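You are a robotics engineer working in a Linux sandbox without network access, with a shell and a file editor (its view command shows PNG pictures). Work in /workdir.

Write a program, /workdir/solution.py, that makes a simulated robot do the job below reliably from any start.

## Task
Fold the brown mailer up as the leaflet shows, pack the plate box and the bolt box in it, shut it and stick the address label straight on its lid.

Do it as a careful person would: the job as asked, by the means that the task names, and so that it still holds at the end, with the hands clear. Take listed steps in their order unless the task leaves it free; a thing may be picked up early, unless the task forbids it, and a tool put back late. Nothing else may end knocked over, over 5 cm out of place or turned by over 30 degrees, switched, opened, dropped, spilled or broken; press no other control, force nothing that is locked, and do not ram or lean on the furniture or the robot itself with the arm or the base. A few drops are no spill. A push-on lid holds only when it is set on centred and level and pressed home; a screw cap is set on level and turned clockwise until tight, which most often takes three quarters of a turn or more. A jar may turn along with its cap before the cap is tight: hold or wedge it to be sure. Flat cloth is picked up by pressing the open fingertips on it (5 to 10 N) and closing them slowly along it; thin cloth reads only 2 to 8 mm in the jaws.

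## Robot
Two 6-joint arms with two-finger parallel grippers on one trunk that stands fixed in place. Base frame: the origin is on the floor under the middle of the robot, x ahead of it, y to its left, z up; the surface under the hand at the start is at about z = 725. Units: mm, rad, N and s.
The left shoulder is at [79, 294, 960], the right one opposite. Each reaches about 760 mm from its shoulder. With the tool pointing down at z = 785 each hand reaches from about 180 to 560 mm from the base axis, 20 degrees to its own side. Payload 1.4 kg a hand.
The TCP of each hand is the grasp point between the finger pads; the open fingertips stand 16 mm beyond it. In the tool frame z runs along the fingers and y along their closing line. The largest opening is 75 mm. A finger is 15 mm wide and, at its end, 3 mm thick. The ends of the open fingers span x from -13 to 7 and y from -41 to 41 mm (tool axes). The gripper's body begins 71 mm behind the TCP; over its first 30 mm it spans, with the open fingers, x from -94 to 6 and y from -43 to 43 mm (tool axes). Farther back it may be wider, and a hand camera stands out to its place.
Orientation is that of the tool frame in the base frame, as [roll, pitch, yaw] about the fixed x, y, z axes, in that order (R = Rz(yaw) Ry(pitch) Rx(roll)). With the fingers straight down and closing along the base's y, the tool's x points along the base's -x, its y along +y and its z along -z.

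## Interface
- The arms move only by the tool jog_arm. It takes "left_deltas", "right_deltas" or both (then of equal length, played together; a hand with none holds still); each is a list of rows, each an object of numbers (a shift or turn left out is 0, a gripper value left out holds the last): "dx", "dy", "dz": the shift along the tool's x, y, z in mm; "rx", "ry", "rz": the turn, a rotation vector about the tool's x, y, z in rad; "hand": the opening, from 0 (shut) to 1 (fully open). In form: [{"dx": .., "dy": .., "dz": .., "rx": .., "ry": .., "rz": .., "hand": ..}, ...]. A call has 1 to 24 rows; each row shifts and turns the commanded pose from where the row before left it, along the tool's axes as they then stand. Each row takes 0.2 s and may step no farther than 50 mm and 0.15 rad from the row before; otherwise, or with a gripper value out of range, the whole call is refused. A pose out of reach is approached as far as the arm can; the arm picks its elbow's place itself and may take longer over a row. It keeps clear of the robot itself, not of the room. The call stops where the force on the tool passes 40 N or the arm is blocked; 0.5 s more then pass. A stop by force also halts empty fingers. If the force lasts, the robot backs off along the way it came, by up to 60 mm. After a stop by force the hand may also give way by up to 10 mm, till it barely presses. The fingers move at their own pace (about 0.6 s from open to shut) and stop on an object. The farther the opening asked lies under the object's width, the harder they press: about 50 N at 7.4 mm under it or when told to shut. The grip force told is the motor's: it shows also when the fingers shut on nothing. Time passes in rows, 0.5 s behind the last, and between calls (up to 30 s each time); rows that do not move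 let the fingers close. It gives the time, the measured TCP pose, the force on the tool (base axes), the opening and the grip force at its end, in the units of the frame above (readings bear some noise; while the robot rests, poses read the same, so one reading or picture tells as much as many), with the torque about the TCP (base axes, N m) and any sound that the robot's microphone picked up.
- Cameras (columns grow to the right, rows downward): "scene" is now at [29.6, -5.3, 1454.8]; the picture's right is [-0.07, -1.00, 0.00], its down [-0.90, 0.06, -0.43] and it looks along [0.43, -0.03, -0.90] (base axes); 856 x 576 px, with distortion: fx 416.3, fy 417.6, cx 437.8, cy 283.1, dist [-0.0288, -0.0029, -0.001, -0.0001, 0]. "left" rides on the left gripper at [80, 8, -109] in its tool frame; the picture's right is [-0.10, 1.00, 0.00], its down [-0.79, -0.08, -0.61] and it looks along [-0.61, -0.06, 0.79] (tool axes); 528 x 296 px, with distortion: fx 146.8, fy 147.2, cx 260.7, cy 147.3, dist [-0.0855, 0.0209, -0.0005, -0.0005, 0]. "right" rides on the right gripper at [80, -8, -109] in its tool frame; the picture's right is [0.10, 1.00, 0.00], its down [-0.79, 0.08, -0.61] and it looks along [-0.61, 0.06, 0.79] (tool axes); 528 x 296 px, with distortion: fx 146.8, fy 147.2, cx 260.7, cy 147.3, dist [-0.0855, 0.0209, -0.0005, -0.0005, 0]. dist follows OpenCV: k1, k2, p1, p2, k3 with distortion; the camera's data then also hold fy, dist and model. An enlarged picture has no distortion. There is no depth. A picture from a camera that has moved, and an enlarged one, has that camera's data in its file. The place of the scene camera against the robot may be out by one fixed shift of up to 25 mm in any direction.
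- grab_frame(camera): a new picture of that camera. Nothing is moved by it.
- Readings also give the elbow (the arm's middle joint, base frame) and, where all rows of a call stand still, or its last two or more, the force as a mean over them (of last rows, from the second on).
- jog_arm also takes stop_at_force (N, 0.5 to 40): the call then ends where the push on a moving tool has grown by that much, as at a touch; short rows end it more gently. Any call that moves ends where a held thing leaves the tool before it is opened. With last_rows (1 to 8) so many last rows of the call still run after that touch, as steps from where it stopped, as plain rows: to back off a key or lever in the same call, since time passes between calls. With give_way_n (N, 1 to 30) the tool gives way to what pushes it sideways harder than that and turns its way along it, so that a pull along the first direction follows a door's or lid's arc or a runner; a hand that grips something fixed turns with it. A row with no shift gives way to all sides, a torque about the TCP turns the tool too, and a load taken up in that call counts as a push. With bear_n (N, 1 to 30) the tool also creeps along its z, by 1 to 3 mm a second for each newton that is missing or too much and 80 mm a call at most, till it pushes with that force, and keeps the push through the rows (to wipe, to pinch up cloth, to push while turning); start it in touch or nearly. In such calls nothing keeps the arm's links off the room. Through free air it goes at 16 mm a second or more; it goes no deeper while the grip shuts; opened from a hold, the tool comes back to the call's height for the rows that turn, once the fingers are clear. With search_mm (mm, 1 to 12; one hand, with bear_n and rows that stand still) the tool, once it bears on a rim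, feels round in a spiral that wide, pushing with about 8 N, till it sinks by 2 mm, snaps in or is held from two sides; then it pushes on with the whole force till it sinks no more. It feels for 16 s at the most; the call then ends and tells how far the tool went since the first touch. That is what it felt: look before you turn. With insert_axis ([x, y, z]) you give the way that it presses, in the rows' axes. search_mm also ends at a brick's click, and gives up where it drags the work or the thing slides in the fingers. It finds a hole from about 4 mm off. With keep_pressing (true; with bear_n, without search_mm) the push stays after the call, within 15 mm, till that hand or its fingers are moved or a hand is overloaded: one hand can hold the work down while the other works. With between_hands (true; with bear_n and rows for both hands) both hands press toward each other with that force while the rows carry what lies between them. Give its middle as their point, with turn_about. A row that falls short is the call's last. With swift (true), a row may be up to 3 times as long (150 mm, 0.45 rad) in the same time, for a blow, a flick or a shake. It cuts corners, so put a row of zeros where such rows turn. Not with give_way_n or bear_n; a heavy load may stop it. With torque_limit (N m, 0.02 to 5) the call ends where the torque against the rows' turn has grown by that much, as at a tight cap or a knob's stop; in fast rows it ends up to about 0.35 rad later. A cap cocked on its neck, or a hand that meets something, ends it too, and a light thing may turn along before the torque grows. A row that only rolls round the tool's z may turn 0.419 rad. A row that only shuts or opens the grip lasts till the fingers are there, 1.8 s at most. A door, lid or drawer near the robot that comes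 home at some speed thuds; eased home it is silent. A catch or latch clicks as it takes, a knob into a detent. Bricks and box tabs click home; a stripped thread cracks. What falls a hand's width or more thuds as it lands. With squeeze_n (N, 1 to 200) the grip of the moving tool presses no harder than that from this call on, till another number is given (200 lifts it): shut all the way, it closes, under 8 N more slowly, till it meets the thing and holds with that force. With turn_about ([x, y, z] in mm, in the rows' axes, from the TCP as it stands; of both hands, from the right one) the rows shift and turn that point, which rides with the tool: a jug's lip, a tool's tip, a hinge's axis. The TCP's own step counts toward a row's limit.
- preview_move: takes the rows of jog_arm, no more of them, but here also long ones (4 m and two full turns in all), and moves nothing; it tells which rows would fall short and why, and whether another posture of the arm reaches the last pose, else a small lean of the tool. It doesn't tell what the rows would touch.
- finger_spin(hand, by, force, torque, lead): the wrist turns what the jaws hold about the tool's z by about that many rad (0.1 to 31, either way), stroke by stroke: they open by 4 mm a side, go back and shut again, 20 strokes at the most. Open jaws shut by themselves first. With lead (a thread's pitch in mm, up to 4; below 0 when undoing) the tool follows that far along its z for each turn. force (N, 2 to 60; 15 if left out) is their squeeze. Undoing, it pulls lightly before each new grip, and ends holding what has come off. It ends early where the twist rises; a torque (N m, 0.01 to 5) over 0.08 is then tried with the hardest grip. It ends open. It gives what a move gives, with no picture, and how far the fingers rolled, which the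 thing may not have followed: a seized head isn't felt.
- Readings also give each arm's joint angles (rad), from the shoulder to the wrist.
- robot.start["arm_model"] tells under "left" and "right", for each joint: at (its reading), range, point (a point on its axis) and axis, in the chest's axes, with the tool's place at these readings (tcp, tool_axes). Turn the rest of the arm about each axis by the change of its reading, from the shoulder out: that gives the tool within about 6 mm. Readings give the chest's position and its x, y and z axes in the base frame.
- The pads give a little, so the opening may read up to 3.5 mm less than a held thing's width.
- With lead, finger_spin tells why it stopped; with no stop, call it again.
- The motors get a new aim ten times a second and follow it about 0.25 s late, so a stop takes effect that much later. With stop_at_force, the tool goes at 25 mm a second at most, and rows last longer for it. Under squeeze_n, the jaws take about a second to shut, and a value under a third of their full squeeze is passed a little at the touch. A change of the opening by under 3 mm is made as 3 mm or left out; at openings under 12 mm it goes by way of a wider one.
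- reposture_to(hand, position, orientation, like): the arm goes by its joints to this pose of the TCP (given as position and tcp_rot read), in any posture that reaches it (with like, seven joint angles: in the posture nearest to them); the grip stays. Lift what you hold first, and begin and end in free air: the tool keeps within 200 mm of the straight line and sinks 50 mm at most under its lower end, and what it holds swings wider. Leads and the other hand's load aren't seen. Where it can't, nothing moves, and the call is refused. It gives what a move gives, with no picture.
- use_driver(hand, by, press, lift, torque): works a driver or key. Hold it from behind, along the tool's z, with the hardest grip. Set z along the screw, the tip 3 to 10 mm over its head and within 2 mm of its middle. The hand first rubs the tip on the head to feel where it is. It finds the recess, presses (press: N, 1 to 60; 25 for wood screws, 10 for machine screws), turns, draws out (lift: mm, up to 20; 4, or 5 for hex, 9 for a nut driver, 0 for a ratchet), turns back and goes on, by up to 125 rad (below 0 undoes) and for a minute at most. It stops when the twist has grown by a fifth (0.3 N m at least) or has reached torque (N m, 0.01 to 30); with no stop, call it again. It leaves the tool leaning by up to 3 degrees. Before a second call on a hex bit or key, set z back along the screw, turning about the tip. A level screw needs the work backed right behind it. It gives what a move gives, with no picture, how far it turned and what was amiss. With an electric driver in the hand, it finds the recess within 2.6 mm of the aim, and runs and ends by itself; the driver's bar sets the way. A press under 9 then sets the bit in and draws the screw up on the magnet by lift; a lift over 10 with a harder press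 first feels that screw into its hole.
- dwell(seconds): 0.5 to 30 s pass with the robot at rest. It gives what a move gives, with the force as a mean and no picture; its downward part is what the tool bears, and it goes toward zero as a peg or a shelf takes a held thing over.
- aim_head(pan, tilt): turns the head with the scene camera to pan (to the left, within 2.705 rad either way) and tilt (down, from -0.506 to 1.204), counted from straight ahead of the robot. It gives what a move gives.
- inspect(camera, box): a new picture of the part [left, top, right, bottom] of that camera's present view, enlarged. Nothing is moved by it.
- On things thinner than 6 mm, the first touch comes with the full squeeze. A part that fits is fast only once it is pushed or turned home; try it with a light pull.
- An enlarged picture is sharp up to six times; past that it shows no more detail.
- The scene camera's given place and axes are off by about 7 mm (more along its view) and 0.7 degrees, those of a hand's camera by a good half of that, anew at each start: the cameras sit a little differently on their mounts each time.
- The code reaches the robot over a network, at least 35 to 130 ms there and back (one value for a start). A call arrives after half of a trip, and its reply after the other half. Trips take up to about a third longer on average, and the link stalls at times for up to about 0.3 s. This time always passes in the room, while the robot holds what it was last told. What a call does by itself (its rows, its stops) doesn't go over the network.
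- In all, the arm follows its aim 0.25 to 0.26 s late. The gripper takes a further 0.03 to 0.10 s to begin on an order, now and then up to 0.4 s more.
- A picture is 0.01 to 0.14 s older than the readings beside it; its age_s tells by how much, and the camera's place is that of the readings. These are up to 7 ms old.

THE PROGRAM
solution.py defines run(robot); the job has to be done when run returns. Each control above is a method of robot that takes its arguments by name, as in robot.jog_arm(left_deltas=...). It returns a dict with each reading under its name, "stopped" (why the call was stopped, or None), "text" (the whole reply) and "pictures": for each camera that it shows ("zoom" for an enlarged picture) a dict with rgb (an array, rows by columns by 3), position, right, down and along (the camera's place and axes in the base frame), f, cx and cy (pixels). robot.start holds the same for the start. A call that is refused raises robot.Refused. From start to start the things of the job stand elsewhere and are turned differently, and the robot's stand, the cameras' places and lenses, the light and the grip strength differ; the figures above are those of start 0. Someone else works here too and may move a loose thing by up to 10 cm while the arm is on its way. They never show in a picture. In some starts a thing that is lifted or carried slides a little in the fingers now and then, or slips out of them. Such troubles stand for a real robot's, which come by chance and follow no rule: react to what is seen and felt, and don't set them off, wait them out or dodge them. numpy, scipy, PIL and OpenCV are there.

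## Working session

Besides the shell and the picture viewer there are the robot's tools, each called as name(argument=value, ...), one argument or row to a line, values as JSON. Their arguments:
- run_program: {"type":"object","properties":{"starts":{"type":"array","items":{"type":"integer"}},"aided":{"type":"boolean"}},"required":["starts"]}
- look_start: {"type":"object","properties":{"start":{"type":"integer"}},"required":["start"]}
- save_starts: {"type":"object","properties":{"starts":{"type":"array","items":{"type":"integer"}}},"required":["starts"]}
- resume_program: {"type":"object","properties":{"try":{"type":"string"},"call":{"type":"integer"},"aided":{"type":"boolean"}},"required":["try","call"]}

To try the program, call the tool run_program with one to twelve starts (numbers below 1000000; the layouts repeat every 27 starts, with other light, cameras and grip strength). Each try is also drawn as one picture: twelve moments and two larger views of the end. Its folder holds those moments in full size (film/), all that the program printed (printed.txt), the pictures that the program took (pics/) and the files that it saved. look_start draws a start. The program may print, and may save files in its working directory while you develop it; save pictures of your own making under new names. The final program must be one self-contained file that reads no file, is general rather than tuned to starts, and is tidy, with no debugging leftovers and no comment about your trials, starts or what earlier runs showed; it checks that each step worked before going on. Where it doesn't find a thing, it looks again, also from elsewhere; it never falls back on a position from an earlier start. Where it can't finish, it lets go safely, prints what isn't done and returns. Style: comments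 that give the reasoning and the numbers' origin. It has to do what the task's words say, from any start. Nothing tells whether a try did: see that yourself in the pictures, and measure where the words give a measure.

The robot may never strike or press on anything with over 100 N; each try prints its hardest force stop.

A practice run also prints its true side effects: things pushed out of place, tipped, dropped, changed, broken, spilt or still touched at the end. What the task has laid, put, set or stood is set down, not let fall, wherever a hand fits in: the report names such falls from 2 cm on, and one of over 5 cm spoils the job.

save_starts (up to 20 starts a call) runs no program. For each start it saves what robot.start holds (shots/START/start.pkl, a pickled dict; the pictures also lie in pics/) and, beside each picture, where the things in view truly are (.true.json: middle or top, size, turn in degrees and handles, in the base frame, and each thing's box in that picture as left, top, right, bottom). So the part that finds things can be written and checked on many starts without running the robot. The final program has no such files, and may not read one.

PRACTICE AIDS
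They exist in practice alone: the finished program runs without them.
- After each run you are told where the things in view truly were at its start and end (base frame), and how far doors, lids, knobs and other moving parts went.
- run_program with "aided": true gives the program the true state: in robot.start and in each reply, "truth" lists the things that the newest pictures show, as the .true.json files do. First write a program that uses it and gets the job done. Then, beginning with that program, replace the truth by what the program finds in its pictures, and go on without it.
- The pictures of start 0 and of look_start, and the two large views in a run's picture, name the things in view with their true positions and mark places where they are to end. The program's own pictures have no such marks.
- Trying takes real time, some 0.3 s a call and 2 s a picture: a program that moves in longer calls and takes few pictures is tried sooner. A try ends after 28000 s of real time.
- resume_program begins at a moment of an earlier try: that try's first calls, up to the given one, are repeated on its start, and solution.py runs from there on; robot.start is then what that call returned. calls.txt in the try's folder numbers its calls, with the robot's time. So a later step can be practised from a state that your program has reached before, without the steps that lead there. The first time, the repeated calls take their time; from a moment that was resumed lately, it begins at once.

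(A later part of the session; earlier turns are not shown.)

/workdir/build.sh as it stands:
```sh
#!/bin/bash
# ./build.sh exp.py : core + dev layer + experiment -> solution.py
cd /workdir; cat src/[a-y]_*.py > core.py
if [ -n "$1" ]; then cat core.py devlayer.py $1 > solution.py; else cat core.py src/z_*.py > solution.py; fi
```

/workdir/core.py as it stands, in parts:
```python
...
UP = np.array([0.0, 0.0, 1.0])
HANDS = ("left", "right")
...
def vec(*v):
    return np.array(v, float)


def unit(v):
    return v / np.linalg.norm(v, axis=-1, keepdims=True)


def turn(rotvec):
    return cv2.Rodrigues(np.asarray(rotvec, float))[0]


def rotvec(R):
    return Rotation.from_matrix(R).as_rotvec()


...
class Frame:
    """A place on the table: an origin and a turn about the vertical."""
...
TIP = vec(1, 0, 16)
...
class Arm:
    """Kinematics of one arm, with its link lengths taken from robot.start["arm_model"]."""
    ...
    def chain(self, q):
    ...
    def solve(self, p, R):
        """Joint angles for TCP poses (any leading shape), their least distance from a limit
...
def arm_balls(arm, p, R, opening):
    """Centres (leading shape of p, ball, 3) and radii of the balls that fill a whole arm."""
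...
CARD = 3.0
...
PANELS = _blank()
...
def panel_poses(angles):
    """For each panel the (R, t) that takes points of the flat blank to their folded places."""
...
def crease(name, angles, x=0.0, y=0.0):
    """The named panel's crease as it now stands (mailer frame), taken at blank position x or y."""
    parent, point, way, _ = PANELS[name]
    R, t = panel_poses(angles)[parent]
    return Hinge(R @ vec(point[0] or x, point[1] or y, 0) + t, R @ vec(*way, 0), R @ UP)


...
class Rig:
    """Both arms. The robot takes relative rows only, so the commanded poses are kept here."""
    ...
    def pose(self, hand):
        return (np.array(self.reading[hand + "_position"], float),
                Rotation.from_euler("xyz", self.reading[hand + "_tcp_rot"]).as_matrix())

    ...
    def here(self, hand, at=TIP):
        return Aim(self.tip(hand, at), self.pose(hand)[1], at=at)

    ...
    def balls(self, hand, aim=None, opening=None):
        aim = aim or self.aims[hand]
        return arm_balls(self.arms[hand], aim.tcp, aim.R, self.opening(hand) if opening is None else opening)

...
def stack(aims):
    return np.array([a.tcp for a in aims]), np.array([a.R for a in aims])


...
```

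```bash
cd /workdir && cat > src/d_see.py <<'E'


# ---------------------------------------------------------------- pictures

class View:
    """A picture with its camera. `balls` are the parts of the robot that may hide things in it."""

    def __init__(self, picture, balls):
        rgb = cv2.GaussianBlur(picture["rgb"].astype(np.float32), (0, 0), 0.7)
        total = rgb.sum(-1) + 30
        # Card differs from table and robot by its warm hue, in shadows too; its faces differ by light.
        self.rgb, self.warm, self.light = rgb, (rgb[..., 0] - rgb[..., 2]) / total, np.log(total)
        self.size = vec(rgb.shape[1], rgb.shape[0])
        self.eye, self.balls = np.array(picture["position"], float), balls
        u, _, v = np.linalg.svd(np.column_stack([picture[k] for k in ("right", "down", "along")]))
        self.R = u @ v
        self.focal, self.centre = vec(picture["f"], picture.get("fy", picture["f"])), vec(picture["cx"], picture["cy"])
        self.dist = np.array(picture.get("dist", np.zeros(5)), float)

    def project(self, points):
        p = (points - self.eye) @ self.R
        x, y = np.moveaxis(p[..., :2] / np.maximum(p[..., 2:], 1e-3), -1, 0)
        k1, k2, p1, p2, k3 = self.dist
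        r2 = x * x + y * y
        g = 1 + np.minimum(r2, 6) * (k1 + np.minimum(r2, 6) * k2)
        bent = np.stack([x * g + 2 * p1 * x * y + p2 * (r2 + 2 * x * x), y * g + p1 * (r2 + 2 * y * y) + 2 * p2 * x * y], -1)
        return np.clip(self.centre + self.focal * bent, -9999, 9999)

    def rays(self, pixels):
        seen = (np.asarray(pixels, float).reshape(-1, 1, 2) - self.centre) / self.focal
        flat = cv2.undistortPointsIter(seen, np.eye(3), self.dist, None, None, (3, 30, 1e-6)).reshape(-1, 2)
        return unit(np.c_[flat, np.ones(len(flat))] @ self.R.T)

    def on_level(self, pixels, z):
        rays = self.rays(pixels)
        return self.eye + rays * ((z - self.eye[2]) / rays[:, 2:])

    def sample(self, image, pixels):
        """The image's values at pixels of shape (rows, columns, 2)."""
        return cv2.remap(image, pixels.astype(np.float32), None, cv2.INTER_LINEAR, borderMode=cv2.BORDER_REPLICATE)

    def shows(self, points, margin=4):
        """Which points lie in the picture, with no part of the robot before them."""
        pixels, sight = self.project(points), points - self.eye
        inside = ((pixels > 4) & (pixels < self.size - 5)).all(-1) & (sight @ self.R[:, 2] > 15)
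        centres, radii = self.balls[0] - self.eye, self.balls[1] + margin
        far = np.linalg.norm(centres, axis=1) > radii + 12      # the camera's own housing hides nothing
        centres, radii, length = centres[far], radii[far], np.linalg.norm(sight, axis=-1)[:, None]
        along = np.clip(sight @ centres.T / length, 0, length)
        squared = (centres ** 2).sum(1) - 2 * along * (sight @ centres.T / length) + along ** 2
        return inside & (squared > radii ** 2).all(1)

    def move(self, shift, rotation):
        self.eye, self.R = self.eye + shift, turn(rotation) @ self.R

    def gradient(self, points, normals):
        """How the points' pictures move along the picture's `normals` per mm in space."""
        steps = self.project(points[:, None] + 0.1 * np.eye(3)) - self.project(points)[:, None]
        return (steps * normals[:, None]).sum(-1) / 0.1

    def profiles(self, image, pixels, normals, reach):
        """The image's slope across edges, from `reach` pixels inside to as many outside."""
        across = np.arange(-reach - 1, reach + 2)[:, None] * normals[:, None]
        along = normals[:, None, ::-1] * (1, -1)
        values = sum(self.sample(image, pixels[:, None] + across + k * along) for k in (-1.5, 0, 1.5)) / 3
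        return values[:, 2:] - values[:, :-2]


def peaks(strength, reach):
    """The place (pixels from the middle) and height of the best peak in each row, near ones preferred."""
    offsets = np.arange(-reach, reach + 1)
    top = np.zeros_like(strength)
    top[:, 1:-1] = strength[:, 1:-1] * (strength[:, 1:-1] >= np.maximum(strength[:, :-2], strength[:, 2:]))
    best = np.clip((np.minimum(top, 4) * np.exp(-0.7 * (offsets / reach) ** 2)).argmax(1), 1, 2 * reach - 1)
    a, b, c = (strength[np.arange(len(best)), best + k] for k in (-1, 0, 1))
    return offsets[best] + np.clip(0.5 * (c - a) / np.maximum(2 * b - a - c, 1e-6), -1, 1), top[np.arange(len(best)), best]


# ---------------------------------------------------------------- seeing the mailer

NAMES = list(PANELS)
CREASES = NAMES[1:]


def _outlines(pitch=5):
    """Points along every panel's outline: panel, place, outward direction; and the panels as a map."""
    rows, chart = [], np.zeros((len(NAMES), 900, 1000), np.uint8)
    for i, name in enumerate(NAMES):
        outline = np.array(PANELS[name][3], float)
        cv2.fillPoly(chart[i], [np.round((outline + (250, 135)) * 2).astype(np.int32)], 1)
        sense = np.sign(cv2.contourArea(outline.astype(np.float32), True))
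        for a, b in zip(outline, np.roll(outline, -1, 0)):
            count = int(np.linalg.norm(b - a) / pitch) + 1
            out = sense * unit(b - a)[::-1] * (1, -1)
            rows += [(i, *(a + (b - a) * (k + 0.5) / count), 0, *out, 0) for k in range(count)]
    rows = np.array(rows)
    return rows[:, 0].astype(int), rows[:, 1:4], rows[:, 4:], chart


RIM_PANEL, RIM_POINT, RIM_OUT, CHART = _outlines()
# CARRIES[i, j]: turning crease j moves panel i.
CARRIES = np.zeros((len(NAMES), len(NAMES)), bool)
for _i, _name in enumerate(NAMES[1:], 1):
    CARRIES[_i] = CARRIES[NAMES.index(PANELS[_name][0])] | (np.arange(len(NAMES)) == _i)


class Card:
    """The mailer in a given place and shape, as a camera would see it."""

    def __init__(self, frame, angles):
        poses = panel_poses(angles)
        self.frame, self.angles = frame, angles
        self.R = np.array([frame.R @ poses[name][0] for name in NAMES])
        self.t = np.array([frame(poses[name][1]) for name in NAMES])

    def cast(self, eye, rays):
        """Distances along the rays to every panel (inf for a miss), as rays by panels."""
        origin = np.einsum("pji,pj->pi", self.R, eye - self.t)
        way = np.einsum("pji,nj->npi", self.R, rays)
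        distance = -origin[:, 2] / (way[..., 2] + 1e-12)
        cell = np.clip((origin[:, :2] + way[..., :2] * distance[..., None] + (250, 135)) * 2 + 0.5, 0, (999, 899)).astype(int)
        hit = CHART[np.arange(len(NAMES)), cell[..., 1], cell[..., 0]] * (distance > 0)
        return np.where(hit, distance, np.inf)

    def rim(self, view):
        """The outline points that show as edges: their numbers, places, pixels and outward normals
        in the picture, and whether other card lies behind them."""
        R = self.R[RIM_PANEL]
        points = np.einsum("nij,nj->ni", R, RIM_POINT) + self.t[RIM_PANEL]
        out, face = np.einsum("nij,nj->ni", R, RIM_OUT), R[..., 2]
        rays = unit(points - view.eye)
        aside = unit(np.cross(rays, np.cross(face, out)) + 1e-9)
        aside *= np.sign((aside * out).sum(1, keepdims=True))
        # Of the card's two faces, the one that reaches farther out makes the outline.
        points = points + CARD / 2 * np.sign((aside * face).sum(1, keepdims=True)) * face
        length = np.linalg.norm(points - view.eye, axis=1)
        keep = np.flatnonzero(view.shows(points) & (np.abs((rays * face).sum(1)) > 0.08))
        points, aside, length, panel = points[keep], aside[keep], length[keep], RIM_PANEL[keep]
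        inside = self.cast(view.eye, unit(points - 2.5 * aside - view.eye))
        inside[np.arange(len(keep)), panel] = np.inf
        outside = self.cast(view.eye, unit(points + 3 * aside - view.eye))
        behind, depth = outside.argmin(1), outside.min(1)
        flush = (np.abs(depth - length) < 12) & (np.abs((self.R[behind, :, 2] * face[keep]).sum(1)) > 0.9)
        good = (inside.min(1) > length - 5) & (depth > length - 8) & ~flush & ((behind != panel) | np.isinf(depth))
        keep, points, aside = keep[good], points[good], aside[good]
        pixels = view.project(points)
        along = unit(view.project(points + np.cross(face, out)[keep]) - pixels + 1e-9)
        normals = along[:, ::-1] * (1, -1)
        normals *= np.sign(((view.project(points + aside) - pixels) * normals).sum(1, keepdims=True))
        return keep, points, pixels, normals, np.isfinite(depth[good])

    def edges(self, view, reach):
        """The rim, and for each of its points how edge-like the picture is along its normal (1: just so)."""
        keep, points, pixels, normals, on_card = self.rim(view)
        if not len(keep):
            return keep, points, normals, np.zeros((0, 2 * reach + 1))
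        # Across a card's edge the hue falls by about 0.08 within two pixels, the light changes by 10 % or more.
        hue = -view.profiles(view.warm, pixels, normals, reach) / 0.025
        light = np.abs(view.profiles(view.light, pixels, normals, reach)) / 0.05
        return keep, points, normals, np.where(on_card[:, None], np.minimum(light, 2 + 0.1 * light), hue)

    def motion(self, keep, points):
        """How the points move with x, y, yaw and each crease angle (mm per mm or degree)."""
        axis = np.array([self.R[i] @ vec(PANELS[n][2][1], -PANELS[n][2][0], 0) for i, n in enumerate(CREASES, 1)])
        pivot = np.array([self.R[i] @ vec(*PANELS[n][1], 0) + self.t[i] for i, n in enumerate(CREASES, 1)])
        folds = np.cross(axis, points[:, None] - pivot) * CARRIES[RIM_PANEL[keep], 1:, None]
        spin = np.cross(UP, points - self.frame.origin)[:, None]
        return np.concatenate([np.tile(np.eye(3)[:2], (len(keep), 1, 1)), np.radians(spin), np.radians(folds)], 1)


def fit_card(views, card, slack, reaches=(16, 12, 8, 5, 4, 3, 3)):
    """Fits place and shape of the card, and the cameras' poses, to the edges in the views.
    `slack` gives how uncertain each is: "place" and "camera" as (mm, degrees), creases in degrees.
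    Returns the card, the share of its outline that was found, and what uncertainty remains."""
    mm, deg = slack.get("place", (0, 0))
    prior = [mm, mm, deg] + [slack.get(name, 0) for name in CREASES]
    own = len(prior)
    prior = np.array(prior + list(np.repeat(slack.get("camera", (0, 0)), 3)) * len(views), float) + 1e-4
    moved = np.zeros(len(prior))
    for reach in reaches:
        rows, errors, found = [], [], []
        for i, view in enumerate(views):
            keep, points, normals, strength = card.edges(view, reach)
            offset, height = peaks(strength, reach)
            slope = view.gradient(points, normals)
            row = np.zeros((len(keep), len(prior)))
            row[:, :own] = (card.motion(keep, points) * slope[:, None]).sum(-1)
            row[:, own + 6 * i:own + 6 * i + 6] = np.c_[-slope, np.radians(np.cross(slope, points - view.eye))]
            # The outline is known to about 1 mm, and its picture to half a pixel.
            noise = np.hypot(0.5, np.linalg.norm(slope, axis=1))
            rows.append((row / noise[:, None])[height > 1])
            errors.append((offset / noise)[height > 1])
            found.append((height > 1) & (np.abs(offset) < 1.5 * noise))
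        rows, errors, step = np.vstack(rows), np.concatenate(errors), np.zeros(len(prior))
        for scale in np.linspace(max(reach / 2, 1), max(reach / 6, 0.8), 4):
            # Neighbouring points err together, so four of them count as one.
            weight = 0.25 / (1 + ((errors - rows @ step) / scale) ** 2) ** 2
            normal = (rows.T * weight) @ rows + np.diag(prior ** -2.0)
            step = np.linalg.solve(normal, (rows.T * weight) @ errors - moved / prior ** 2)
        moved += step
        frame = Frame(card.frame.origin + vec(*step[:2], 0), card.frame.yaw + step[2])
        card = Card(frame, {n: card.angles.get(n, 0.0) + d for n, d in zip(CREASES, step[3:])})
        for view, part in zip(views, step[own:].reshape(-1, 6)):
            view.move(part[:3], np.radians(part[3:]))
    found = np.concatenate(found)
    return card, found.sum() / (len(found) + 10), np.sqrt(np.diag(np.linalg.inv(normal)))
E
./build.sh exp.py; cat > vis.py <<'E'
import pickle,glob,json,time,sys,numpy as np
exec(open('/workdir/core.py').read())
np.set_printoptions(precision=1,suppress=True,linewidth=200)
def rig_of(start,reading=None):
    class Rb: pass
    Rb.start=start; rig=Rig(Rb)
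    if reading: rig.reading=reading
    return rig
def balls_of(rig):
    B=[rig.balls(h,rig.here(h)) for h in HANDS]
    return np.vstack([b[0] for b in B]),np.concatenate([b[1] for b in B])
def draw(view,card,scale=2,tag=''):
    im=cv2.resize((255*(view.rgb[:,:,::-1]/255)**.8).astype('uint8'),None,fx=scale,fy=scale,interpolation=cv2.INTER_CUBIC)
    keep,points,pixels,normals,on=card.rim(view)
    for p,o in zip(pixels,on): cv2.circle(im,tuple(np.round(((p+.5)*scale-.5)*8).astype(int)),10,(255,0,0) if o else (0,0,255),-1,cv2.LINE_AA,3)
    cv2.putText(im,tag,(5,22),0,0.7,(0,255,255),2)
    return im
def sheet(ims,n,path):
    ims=ims+[ims[0]*0]*(-len(ims)%n); cv2.imwrite(path,np.vstack([np.hstack(ims[i:i+n]) for i in range(0,len(ims),n)]))
E
cat > t1.py <<'E'
from vis import *
for s in (10,19,25):
    D=pickle.load(open(f'runs/045_start{s}/calib.pkl','rb')); card=Card(Frame(*D['mailer']),{}); out=[];ims=[]
    t=time.time()
    for k,(h,r) in enumerate(D['data']):
        if h=='scene': continue
        rig=rig_of(D['start'],r); v=View(r['pictures'][h],balls_of(rig)); e0,R0=v.eye,v.R
        c,q,sd=fit_card([v],card,dict(camera=(15,5)),(25,25,16,12,8,5,4,3,3))
        tip=rig.tip(h); Q=v.R@R0.T; dt=v.eye+Q@(tip-e0)-tip
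        out.append(dict(h=h,q=np.array(r[h+'_joint angles'])[Arm.JOINTS],pose=rig.pose(h),e0=e0,R0=R0,e=v.eye,R=v.R,good=q,sd=sd[-6:],T=r[h+'_wrist_torque'],F=r[h+'_ft_force']))
        if s==10 and k<=16: print(k,h[0],f'{q:.2f}','tip',dt,'rot',np.degrees(rotvec(Q)),'sd',sd[-6:],'q',out[-1]['q'])
        if s==10 and k in(1,2,3,6,7,8): ims.append(draw(v,c,1.5,str(k)))
    print(s,time.time()-t,np.sort([o['good'] for o in out]).round(2)[::6]*100)
    pickle.dump(out,open(f'tmp/cal{s}.pkl','wb'))
    if ims: sheet(ims,2,'tmp/a.jpg')
E
python3 t1.py
```

```text
Traceback (most recent call last):
  File "/workdir/t1.py", line 7, in <module>
    rig=rig_of(D['start'],r); v=View(r['pictures'][h],balls_of(rig)); e0,R0=v.eye,v.R
                                                      ~~~~~~~~^^^^^
  File "/workdir/vis.py", line 10, in balls_of
    B=[rig.balls(h,rig.here(h)) for h in HANDS]
                   ~~~~~~~~^^^
  File "<string>", line 327, in here
  File "<string>", line 323, in tip
  File "<string>", line 319, in pose
KeyError: 'left_position'
```

View /workdir/tmp/a.jpg

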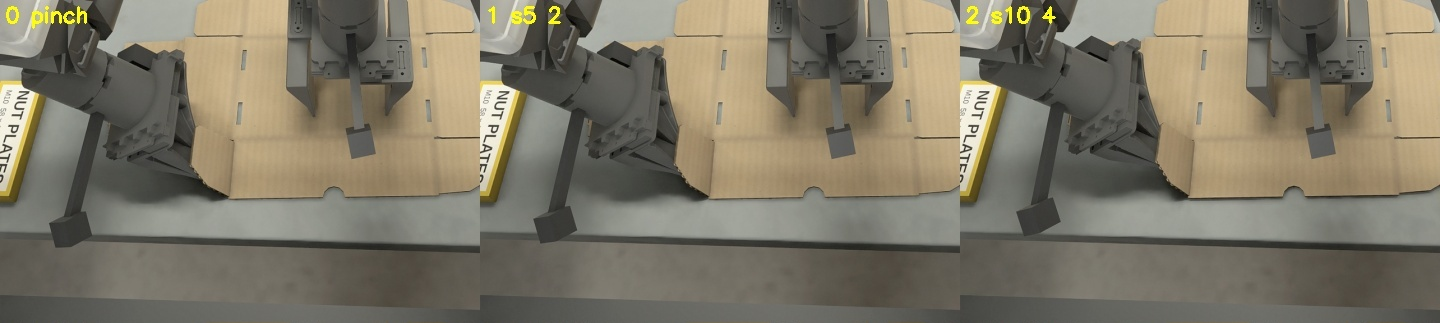

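```bash
cd /workdir && cat >> vis.py <<'E'
def camR(p):
    u,_,v=np.linalg.svd(np.column_stack([p[k] for k in('right','down','along')])); return u@v
def calib_items(s):
    D=pickle.load(open(f'/workdir/runs/045_start{s}/calib.pkl','rb')); st=D['start']; items=[]; cnt={'left':0,'right':0}; last=None
    for h,r in D['data']:
        if h=='scene': continue
        rig=rig_of(st); p,R=rig.pose(h); c=st['pictures'][h]; m=R.T@(np.array(c['position'])-p); M=R.T@camR(c)
        c=r['pictures'][h]; R=camR(c)@M.T; p=np.array(c['position'])-R@m
        again=last is not None and np.linalg.norm(p-last)<12
        if not again: cnt[h]+=1
        last=p; w=[75,0,40][(cnt[h]-1)%3]
        items.append(dict(h=h,pic=c,p=p,Rt=R,w=w,again=again,q=rig.arms[h].solve(p,R)[0],balls=arm_balls(rig.arms[h],p,R,w),arm=rig.arms[h]))
    return D,items
E
cat > t1.py <<'E'
from vis import *
for s in (10,19,25):
    D,items=calib_items(s); card=Card(Frame(*D['mailer']),{}); out=[];ims=[]
    t=time.time()
    for k,it in enumerate(items):
        v=View(it['pic'],it['balls']); e0,R0=v.eye,v.R
        c,q,sd=fit_card([v],card,dict(camera=(15,5)),(25,25,16,12,8,5,4,3,3))
        tip=it['p']+it['Rt']@TIP; Q=v.R@R0.T; dt=v.eye+Q@(tip-e0)-tip
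        out.append(dict(h=it['h'],q=it['q'],p=it['p'],Rt=it['Rt'],e0=e0,R0=R0,e=v.eye,R=v.R,good=q,sd=sd[-6:],again=it['again']))
        if s==10 and k<=15: print(k,it['h'][0],f'{q:.2f}','tip',dt,'rot',np.degrees(rotvec(Q)),'sd',sd[-6:],'q',out[-1]['q'])
        if s==10 and k in(0,1,2,5,6,7): ims.append(draw(v,c,1.5,str(k)))
    print(s,time.time()-t,np.sort([o['good'] for o in out]).round(2)[::6]*100)
    pickle.dump(out,open(f'tmp/cal{s}.pkl','wb'))
    if ims: sheet(ims,2,'tmp/a.jpg')
E
python3 t1.py
```

```text
0 l 0.90 tip [ 4.4  7.4 -4.9] rot [ 4.   1.2 -0.5] sd [2.  2.2 4.8 0.7 0.6 0.2] q [0.5 0.8 1.7 0.8 0.6 0. ]
1 l 0.90 tip [1.5 7.7 0. ] rot [ 4.   1.3 -0.7] sd [1.3 1.1 0.8 0.2 0.3 0.1] q [0.4 0.8 1.4 1.  1.1 0.1]
2 l 0.88 tip [ 3.   2.2 -1.5] rot [ 3.4  1.5 -2. ] sd [2.5 1.9 0.7 0.3 0.5 0.2] q [0.3 1.  1.5 1.3 0.8 1.4]
3 l 0.88 tip [ 4.3 17.  -2.9] rot [4.2 1.  0.5] sd [1.8 2.1 1.6 0.4 0.2 0.2] q [ 0.7  0.4  2.   0.4  1.5 -1.5]
4 l 0.87 tip [ 3.4 15.3 -2.9] rot [4.4 1.  0.2] sd [1.8 2.  1.6 0.4 0.2 0.2] q [ 0.7  0.4  2.   0.4  1.5 -1.5]
5 l 0.91 tip [-1.5  6.6  2.6] rot [ 3.   2.  -0.4] sd [1.3 0.8 1.5 0.2 0.3 0.1] q [ 0.2  0.4  1.8  0.9  1.3 -0.4]
6 l 0.83 tip [ 6.5 15.2  0.9] rot [ 4.  -0.2  0. ] sd [3.2 2.3 2.5 0.6 0.4 0.3] q [ 0.9  0.9  1.2  1.1  1.6 -0.8]
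7 l 0.92 tip [ 5.1  9.8 -2.8] rot [ 5.   0.1 -0.5] sd [0.7 1.6 1.1 0.2 0.2 0.2] q [0.7 0.5 1.8 0.8 1.6 1.7]
8 l 0.63 tip [ 2.9 -0.2 -2.4] rot [ 1.8  3.4 -0.2] sd [0.7 0.9 1.2 0.1 0.1 0.1] q [-0.2  0.7  2.3  0.2  0.6  0.3]
9 l 0.63 tip [ 2.5 -2.  -2.8] rot [ 1.8  3.3 -0.5] sd [0.7 0.9 1.3 0.1 0.1 0.1] q [-0.2  0.7  2.3  0.2  0.6  0.4]
10 l 0.81 tip [12.1 14.3  4.3] rot [ 4.5 -0.7 -0.8] sd [3.3 2.3 0.9 0.5 0.7 0.3] q [ 1.1  1.2  0.7  1.4  1.6 -1. ]
11 l 0.36 tip [ 10.2  16.5 -23.3] rot [-0.6 -3.7  0.4] sd [1.2 2.6 2.9 0.4 0.4 0.3] q [1.  0.9 1.1 1.2 1.6 1.2]
12 l 0.86 tip [ 2.8 11.1  3.1] rot [ 4.1  1.6 -0.4] sd [1.  0.8 0.8 0.2 0.2 0.1] q [ 0.5  0.6  1.8  0.8  1.6 -1.6]
13 l 0.89 tip [ 4.5 13.   3.6] rot [ 3.9  0.7 -0.1] sd [0.7 1.5 1.2 0.3 0.2 0.2] q [ 0.6  0.4  2.   0.7  1.6 -0.2]
14 l 0.90 tip [ 3.5 11.8  3.6] rot [ 4.   0.7 -0.4] sd [0.7 1.5 1.2 0.3 0.2 0.1] q [ 0.6  0.5  2.   0.7  1.6 -0.2]
15 l 0.90 tip [ 6.2 12.2  6.4] rot [ 4.1  0.6 -0.8] sd [1.2 1.1 0.6 0.2 0.2 0.1] q [ 0.7  0.9  1.2  1.3  1.5 -0.9]
10 3.116197109222412 [36. 82. 86. 87. 88. 89. 90. 91. 93. 93.]
19 3.038400173187256 [35. 76. 79. 80. 82. 83. 84. 86. 88. 90.]
25 2.743847370147705 [54. 81. 85. 87. 88. 89. 90. 91. 92. 94.]
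```

View /workdir/tmp/a.jpg

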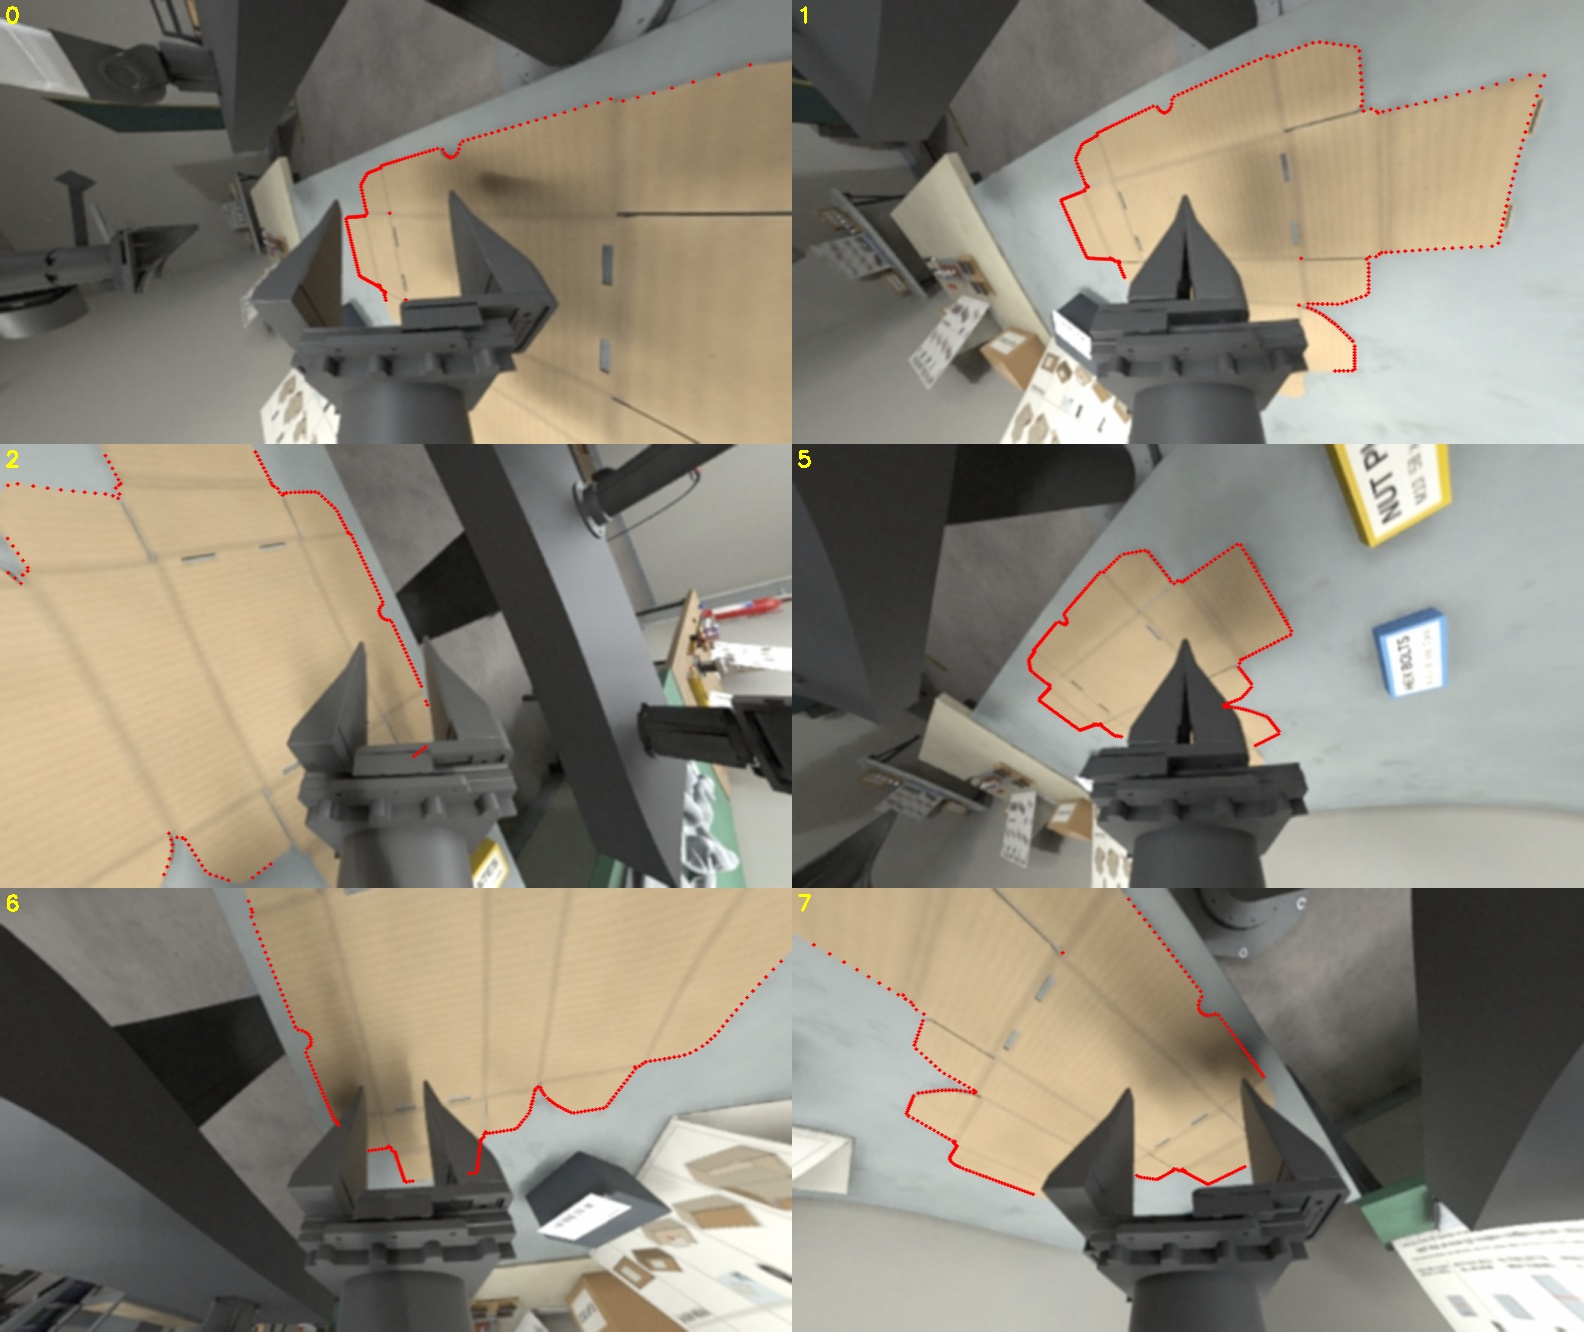

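```bash
cd /workdir && cat > t2.py <<'E'
from vis import *
from scipy.optimize import least_squares
def grav(arm,q):
    p,R,pts,axs=arm.chain(q)
    # lumped masses: upper arm, forearm, wrist, hand
    ms=[(1,(pts[1]+pts[2])/2,1.0),(2,(pts[2]+pts[3])/2,1.5),(3,p+R@arm.wrist,0.6),(5,p+R@vec(-30,0,-95),1.0)]
    tau=np.zeros(6)
    for last,c,m in ms:
        tau[:last+1]+=(np.cross(axs,c-pts)@(-UP*9.81*m))[:last+1]/1000
    return tau
def model(arm,o,x,use):
    tau=grav(arm,o['q']); dq=np.radians(x[:6]+use*x[6:12]*tau)
    p0,R0=arm.chain(o['q'])[:2]; p1,R1=arm.chain(o['q']+dq)[:2]
    R=R1@R0.T@o['Rt']; p=o['p']+p1-p0
    m=o['Rt'].T@(o['e0']-o['p'])+x[12:15]; M=turn(np.radians(x[15:18]))@o['Rt'].T@o['R0']
    return p+R@m,R@M,p+R@TIP
if __name__=='__main__':
  for s in (10,19,25):
    out=pickle.load(open(f'tmp/cal{s}.pkl','rb')); rig=rig_of(pickle.load(open(f'shots/{s}/start.pkl','rb')))
    for h in HANDS:
        O=[o for o in out if o['h']==h and o['good']>0.75 and o['sd'][:3].max()<4]; arm=rig.arms[h]
        for use in (0,1):
            def res(x,raw=False):
                r=[]
                for o in O:
                    e,R,tip=model(arm,o,x,use); Q=o['R']@R.T
                    r.append(np.r_[o['e']+Q@(tip-e)-tip,np.degrees(rotvec(Q))])
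                r=np.array(r)
                if raw: return r
                return np.r_[(r/[2,2,2,.4,.4,.4]).ravel(),x[:6]/4,x[6:12]/2,x[12:15]/3,x[15:]/.4]
            x=least_squares(res,np.zeros(18),loss='soft_l1').x; r=res(x,True)
            print(s,h[0],len(O),'dq',x[:6],'c',x[6:12].round(2)*100,'cam',x[12:],'rms',np.sqrt((r**2).mean(0)),'max',np.abs(r[:,:3]).max(0))
E
python3 t2.py
```

```text
10 l 26 dq [-0.3  2.2 -3.4  4.5  3.  -0.5] c [-0. -0. -0. -0.  0.  0.] cam [ 1.4 -1.1 -0.3  0.1 -0.3  0. ] rms [2.6 3.1 1.4 0.3 0.3 0.2] max [7.1 5.4 2.5]
10 l 26 dq [-0.3  2.  -3.5  4.9  3.  -0.5] c [ -0.   1.  -2.  88. -90.  64.] cam [ 1.5 -1.2  1.3  0.1 -0.3  0.1] rms [2.  2.7 1.2 0.4 0.2 0.2] max [5.7 6.  2. ]
10 r 30 dq [-0.  -0.5  1.1 -1.5 -0.1  0.1] c [-0. -0.  0.  0.  0. -0.] cam [ 5.8  5.4 -5.  -0.3 -0.5 -0.1] rms [1.1 0.9 1.  0.2 0.2 0.2] max [2.6 1.8 3.2]
10 r 30 dq [-0.  -1.3  0.9 -1.4 -0.1  0.1] c [ 0.  5.  7. 26. 24. 29.] cam [ 5.7  5.1 -4.  -0.3 -0.4 -0.1] rms [0.9 0.9 0.8 0.1 0.1 0.2] max [2.3 1.8 2.5]
19 l 22 dq [-1.   3.1 -4.7  6.   0.9  0.9] c [-0. -0. -0.  0.  0.  0.] cam [-1.4  2.7 -2.8 -0.1  0.3 -0.1] rms [2.7 4.5 1.9 0.3 0.5 0.3] max [5.  9.8 4. ]
19 l 22 dq [-1.1  4.4 -2.6  6.5  0.9  0.7] c [  -0.   -8.  -50.  126. -159.  123.] cam [-0.8  2.  -1.8 -0.1  0.1 -0.1] rms [1.5 4.  1.3 0.5 0.3 0.2] max [3.4 7.3 3.5]
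19 r 30 dq [-1.   0.5 -0.8  1.7 -0.4  1.3] c [ 0. -0.  0. -0.  0. -0.] cam [ 3.9 -1.1 -2.9  0.1 -0.   0. ] rms [1.2 2.  0.9 0.2 0.2 0.2] max [2.8 4.5 2.7]
19 r 30 dq [-1.   0.1 -0.9  2.  -0.4  1.4] c [ 0.  2. -0. 76. 66. 64.] cam [ 4.  -1.3 -1.7  0.1  0.   0.1] rms [1.  2.  0.7 0.2 0.2 0.2] max [2.2 4.5 1.5]
25 l 28 dq [-1.3  1.2 -2.3  3.1 -1.2  2.9] c [ 0. -0.  0.  0. -0. -0.] cam [-1.8 -0.7  0.8 -0.1 -0.6 -0. ] rms [1.9 2.3 1.  0.2 0.2 0.2] max [3.8 4.  2.5]
25 l 28 dq [-1.3  1.5 -2.7  3.2 -1.2  2.9] c [  0.  -2.   7.  65. -29. -61.] cam [-1.8 -0.7  0.7 -0.  -0.6 -0. ] rms [1.3 2.3 1.  0.3 0.2 0.2] max [2.5 4.  2.3]
25 r 27 dq [ 0.8 -1.5  3.3 -4.6  0.6  2.4] c [-0. -0. -0. -0.  0. -0.] cam [-0.5  1.9 -4.9 -0.3  0.3 -0. ] rms [1.4 2.  1.4 0.4 0.4 0.3] max [2.7 3.7 3.6]
25 r 27 dq [ 0.8 -3.3  3.  -4.5  0.6  2.4] c [-0. 12.  7. 21. 19. 98.] cam [-0.8  1.9 -3.8 -0.3  0.3 -0. ] rms [1.3 1.9 1.1 0.4 0.4 0.3] max [2.4 4.4 2.6]
```

```bash
cd /workdir && cat > t3.py <<'E'
from t2 import *
QM=vec(.5,.7,1.6,.9,1.4,0)
def model2(arm,o,x):
    q=o['q']; tau=grav(arm,q)
    dq=np.radians(x[:6]+x[6:12]*tau+x[18:24]*(q-QM)+x[24:30]*np.tanh(tau/0.03))
    p0,R0=arm.chain(q)[:2]; p1,R1=arm.chain(q+dq)[:2]
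    R=R1@R0.T@o['Rt']; p=o['p']+p1-p0
    B=turn(np.radians(x[33:36])); c=vec(400,0,725); p=c+B@(p-c)+x[30:33]; R=B@R
    m=o['Rt'].T@(o['e0']-o['p'])+x[12:15]; M=turn(np.radians(x[15:18]))@o['Rt'].T@o['R0']
    return p+R@m,R@M,p+R@TIP
G=dict(sag=(6,12,2),scale=(18,24,3),lash=(24,30,1),shift=(30,33,10),tilt=(33,36,1))
for s in (10,19,25):
    out=pickle.load(open(f'tmp/cal{s}.pkl','rb')); rig=rig_of(pickle.load(open(f'shots/{s}/start.pkl','rb')))
    for h in HANDS:
        O=[o for o in out if o['h']==h and o['good']>0.75 and o['sd'][:3].max()<4]; arm=rig.arms[h]; line=f'{s} {h[0]} '
        for use in (['shift','tilt'],['scale'],['lash'],['shift','tilt','scale'],list(G)):
            sd=np.r_[[4]*6,[1e-3]*6,[3]*3,[.4]*3,[1e-3]*18]
            for g in use: sd[G[g][0]:G[g][1]]=G[g][2]
            def res(y,raw=False):
                r=[]
                for o in O:
                    e,R,tip=model2(arm,o,y*sd); Q=o['R']@R.T
                    r.append(np.r_[o['e']+Q@(tip-e)-tip,np.degrees(rotvec(Q))])
                r=np.array(r)
                return r if raw else np.r_[(r/[1.5,1.5,1.5,.3,.3,.3]).ravel(),y]
            y=least_squares(res,np.zeros(36),loss='soft_l1',max_nfev=8).x; r=res(y,True); x=y*sd
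            line+=f"| {''.join(u[:2] for u in use)} {np.sqrt((r**2).mean(0))[:3]}"
        print(line); print('    dq',x[:6],'sag',x[6:12],'scale',x[18:24],'lash',x[24:30],'base',x[30:],'cam',x[12:15])
E
time python3 t3.py
```

```text
10 l | shti [0.9 0.9 0.6]| sc [1.5 1.9 1.3]| la [2.1 3.4 1.4]| shtisc [0.7 0.9 0.4]| sasclashti [0.7 0.8 0.4]
    dq [ 0.   0.3 -0.8  3.5  2.3  0.2] sag [-0.  -0.   0.1  0.3  0.5 -0. ] scale [-0.2  0.4  0.1 -0.   0.1 -0. ] lash [-0.   0.  -0.   0.1  0.   0. ] base [12.6 -3.3  0.2  0.3 -0.7 -0.4] cam [ 2.  -0.9 -0.7]
10 r | shti [1.  1.  0.6]| sc [1.1 1.1 0.9]| la [1.2 1.  1. ]| shtisc [0.9 1.  0.4]| sasclashti [3.5 4.8 2.5]
    dq [-0.1 -0.3  0.1 -0.3 -0.3 -0. ] sag [-0.  -0.1  0.2  0.   0.   0. ] scale [-0.   0.2 -0.1  0.  -0.1 -0. ] lash [ 0. -0.  0.  0.  0.  0.] base [-0.7 -0.7 -0.1  0.  -0.  -0. ] cam [ 0.1  0.2 -0. ]
19 l | shti [2.7 2.7 1.3]| sc [4.6 3.2 0.9]| la [6.6 3.9 1.3]| shtisc [2.7 2.4 1.1]| sasclashti [2.2 2.2 1.4]
    dq [-0.9  0.4 -0.2  3.9  1.   1. ] sag [-0.   0.1 -0.   0.2 -0.   0. ] scale [-0.7 -0.4  0.3  0.   0.2  0. ] lash [-0.   0.  -0.   0.1 -0.1  0. ] base [ 7.3 -1.9  3.2  0.3  0.4 -0.2] cam [-0.3  0.5 -0.3]
19 r | shti [1.9 1.6 0.7]| sc [2.  1.9 0.7]| la [2.1 1.9 0.9]| shtisc [1.8 1.5 0.6]| sasclashti [1.8 1.5 0.6]
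    dq [-0.7 -0.2 -0.2  1.5 -0.4  1.9] sag [0.  0.  0.  0.3 0.  0. ] scale [-0.  -0.  -0.2 -0.5 -0.3  0.1] lash [-0.  -0.  -0.  -0.1 -0.   0. ] base [ 2.4 -2.4  1.6 -0.1  0.   0.2] cam [ 1.7 -0.4 -0.2]
25 l | shti [0.9 1.1 0.4]| sc [1.6 1.6 1. ]| la [1.8 2.3 1. ]| shtisc [0.6 1.  0.4]| sasclashti [0.6 1.  0.3]
    dq [-1.1 -0.3 -0.2  2.1 -1.6  3.4] sag [ 0.   0.1 -0.1  0.6  0.3 -0.7] scale [-0.4 -0.7  0.   0.1  0.5 -0.1] lash [-0.  -0.  -0.   0.   0.2  0. ] base [ 6.   1.8 -0.2  0.3 -0.4 -0.3] cam [-1.5 -0.8 -3. ]
25 r | shti [1.  1.1 1.1]| sc [1.3 1.4 1.3]| la [1.5 2.1 1.4]| shtisc [0.7 0.7 0.5]| sasclashti [0.7 0.7 0.5]
    dq [ 0.   0.4 -0.4 -2.9  0.1  1.5] sag [-0.  -0.   0.1  0.7  0.5 -0.5] scale [-0.2  0.5  0.2  0.4 -0.1  0.1] lash [ 0.   0.  -0.  -0.   0.   0.1] base [-9.6 -1.2  3.3 -0.  -0.6 -0.3] cam [-0.5  1.3 -2. ]
real	1m13.895s
user	1m14.021s
sys	0m0.056s
```

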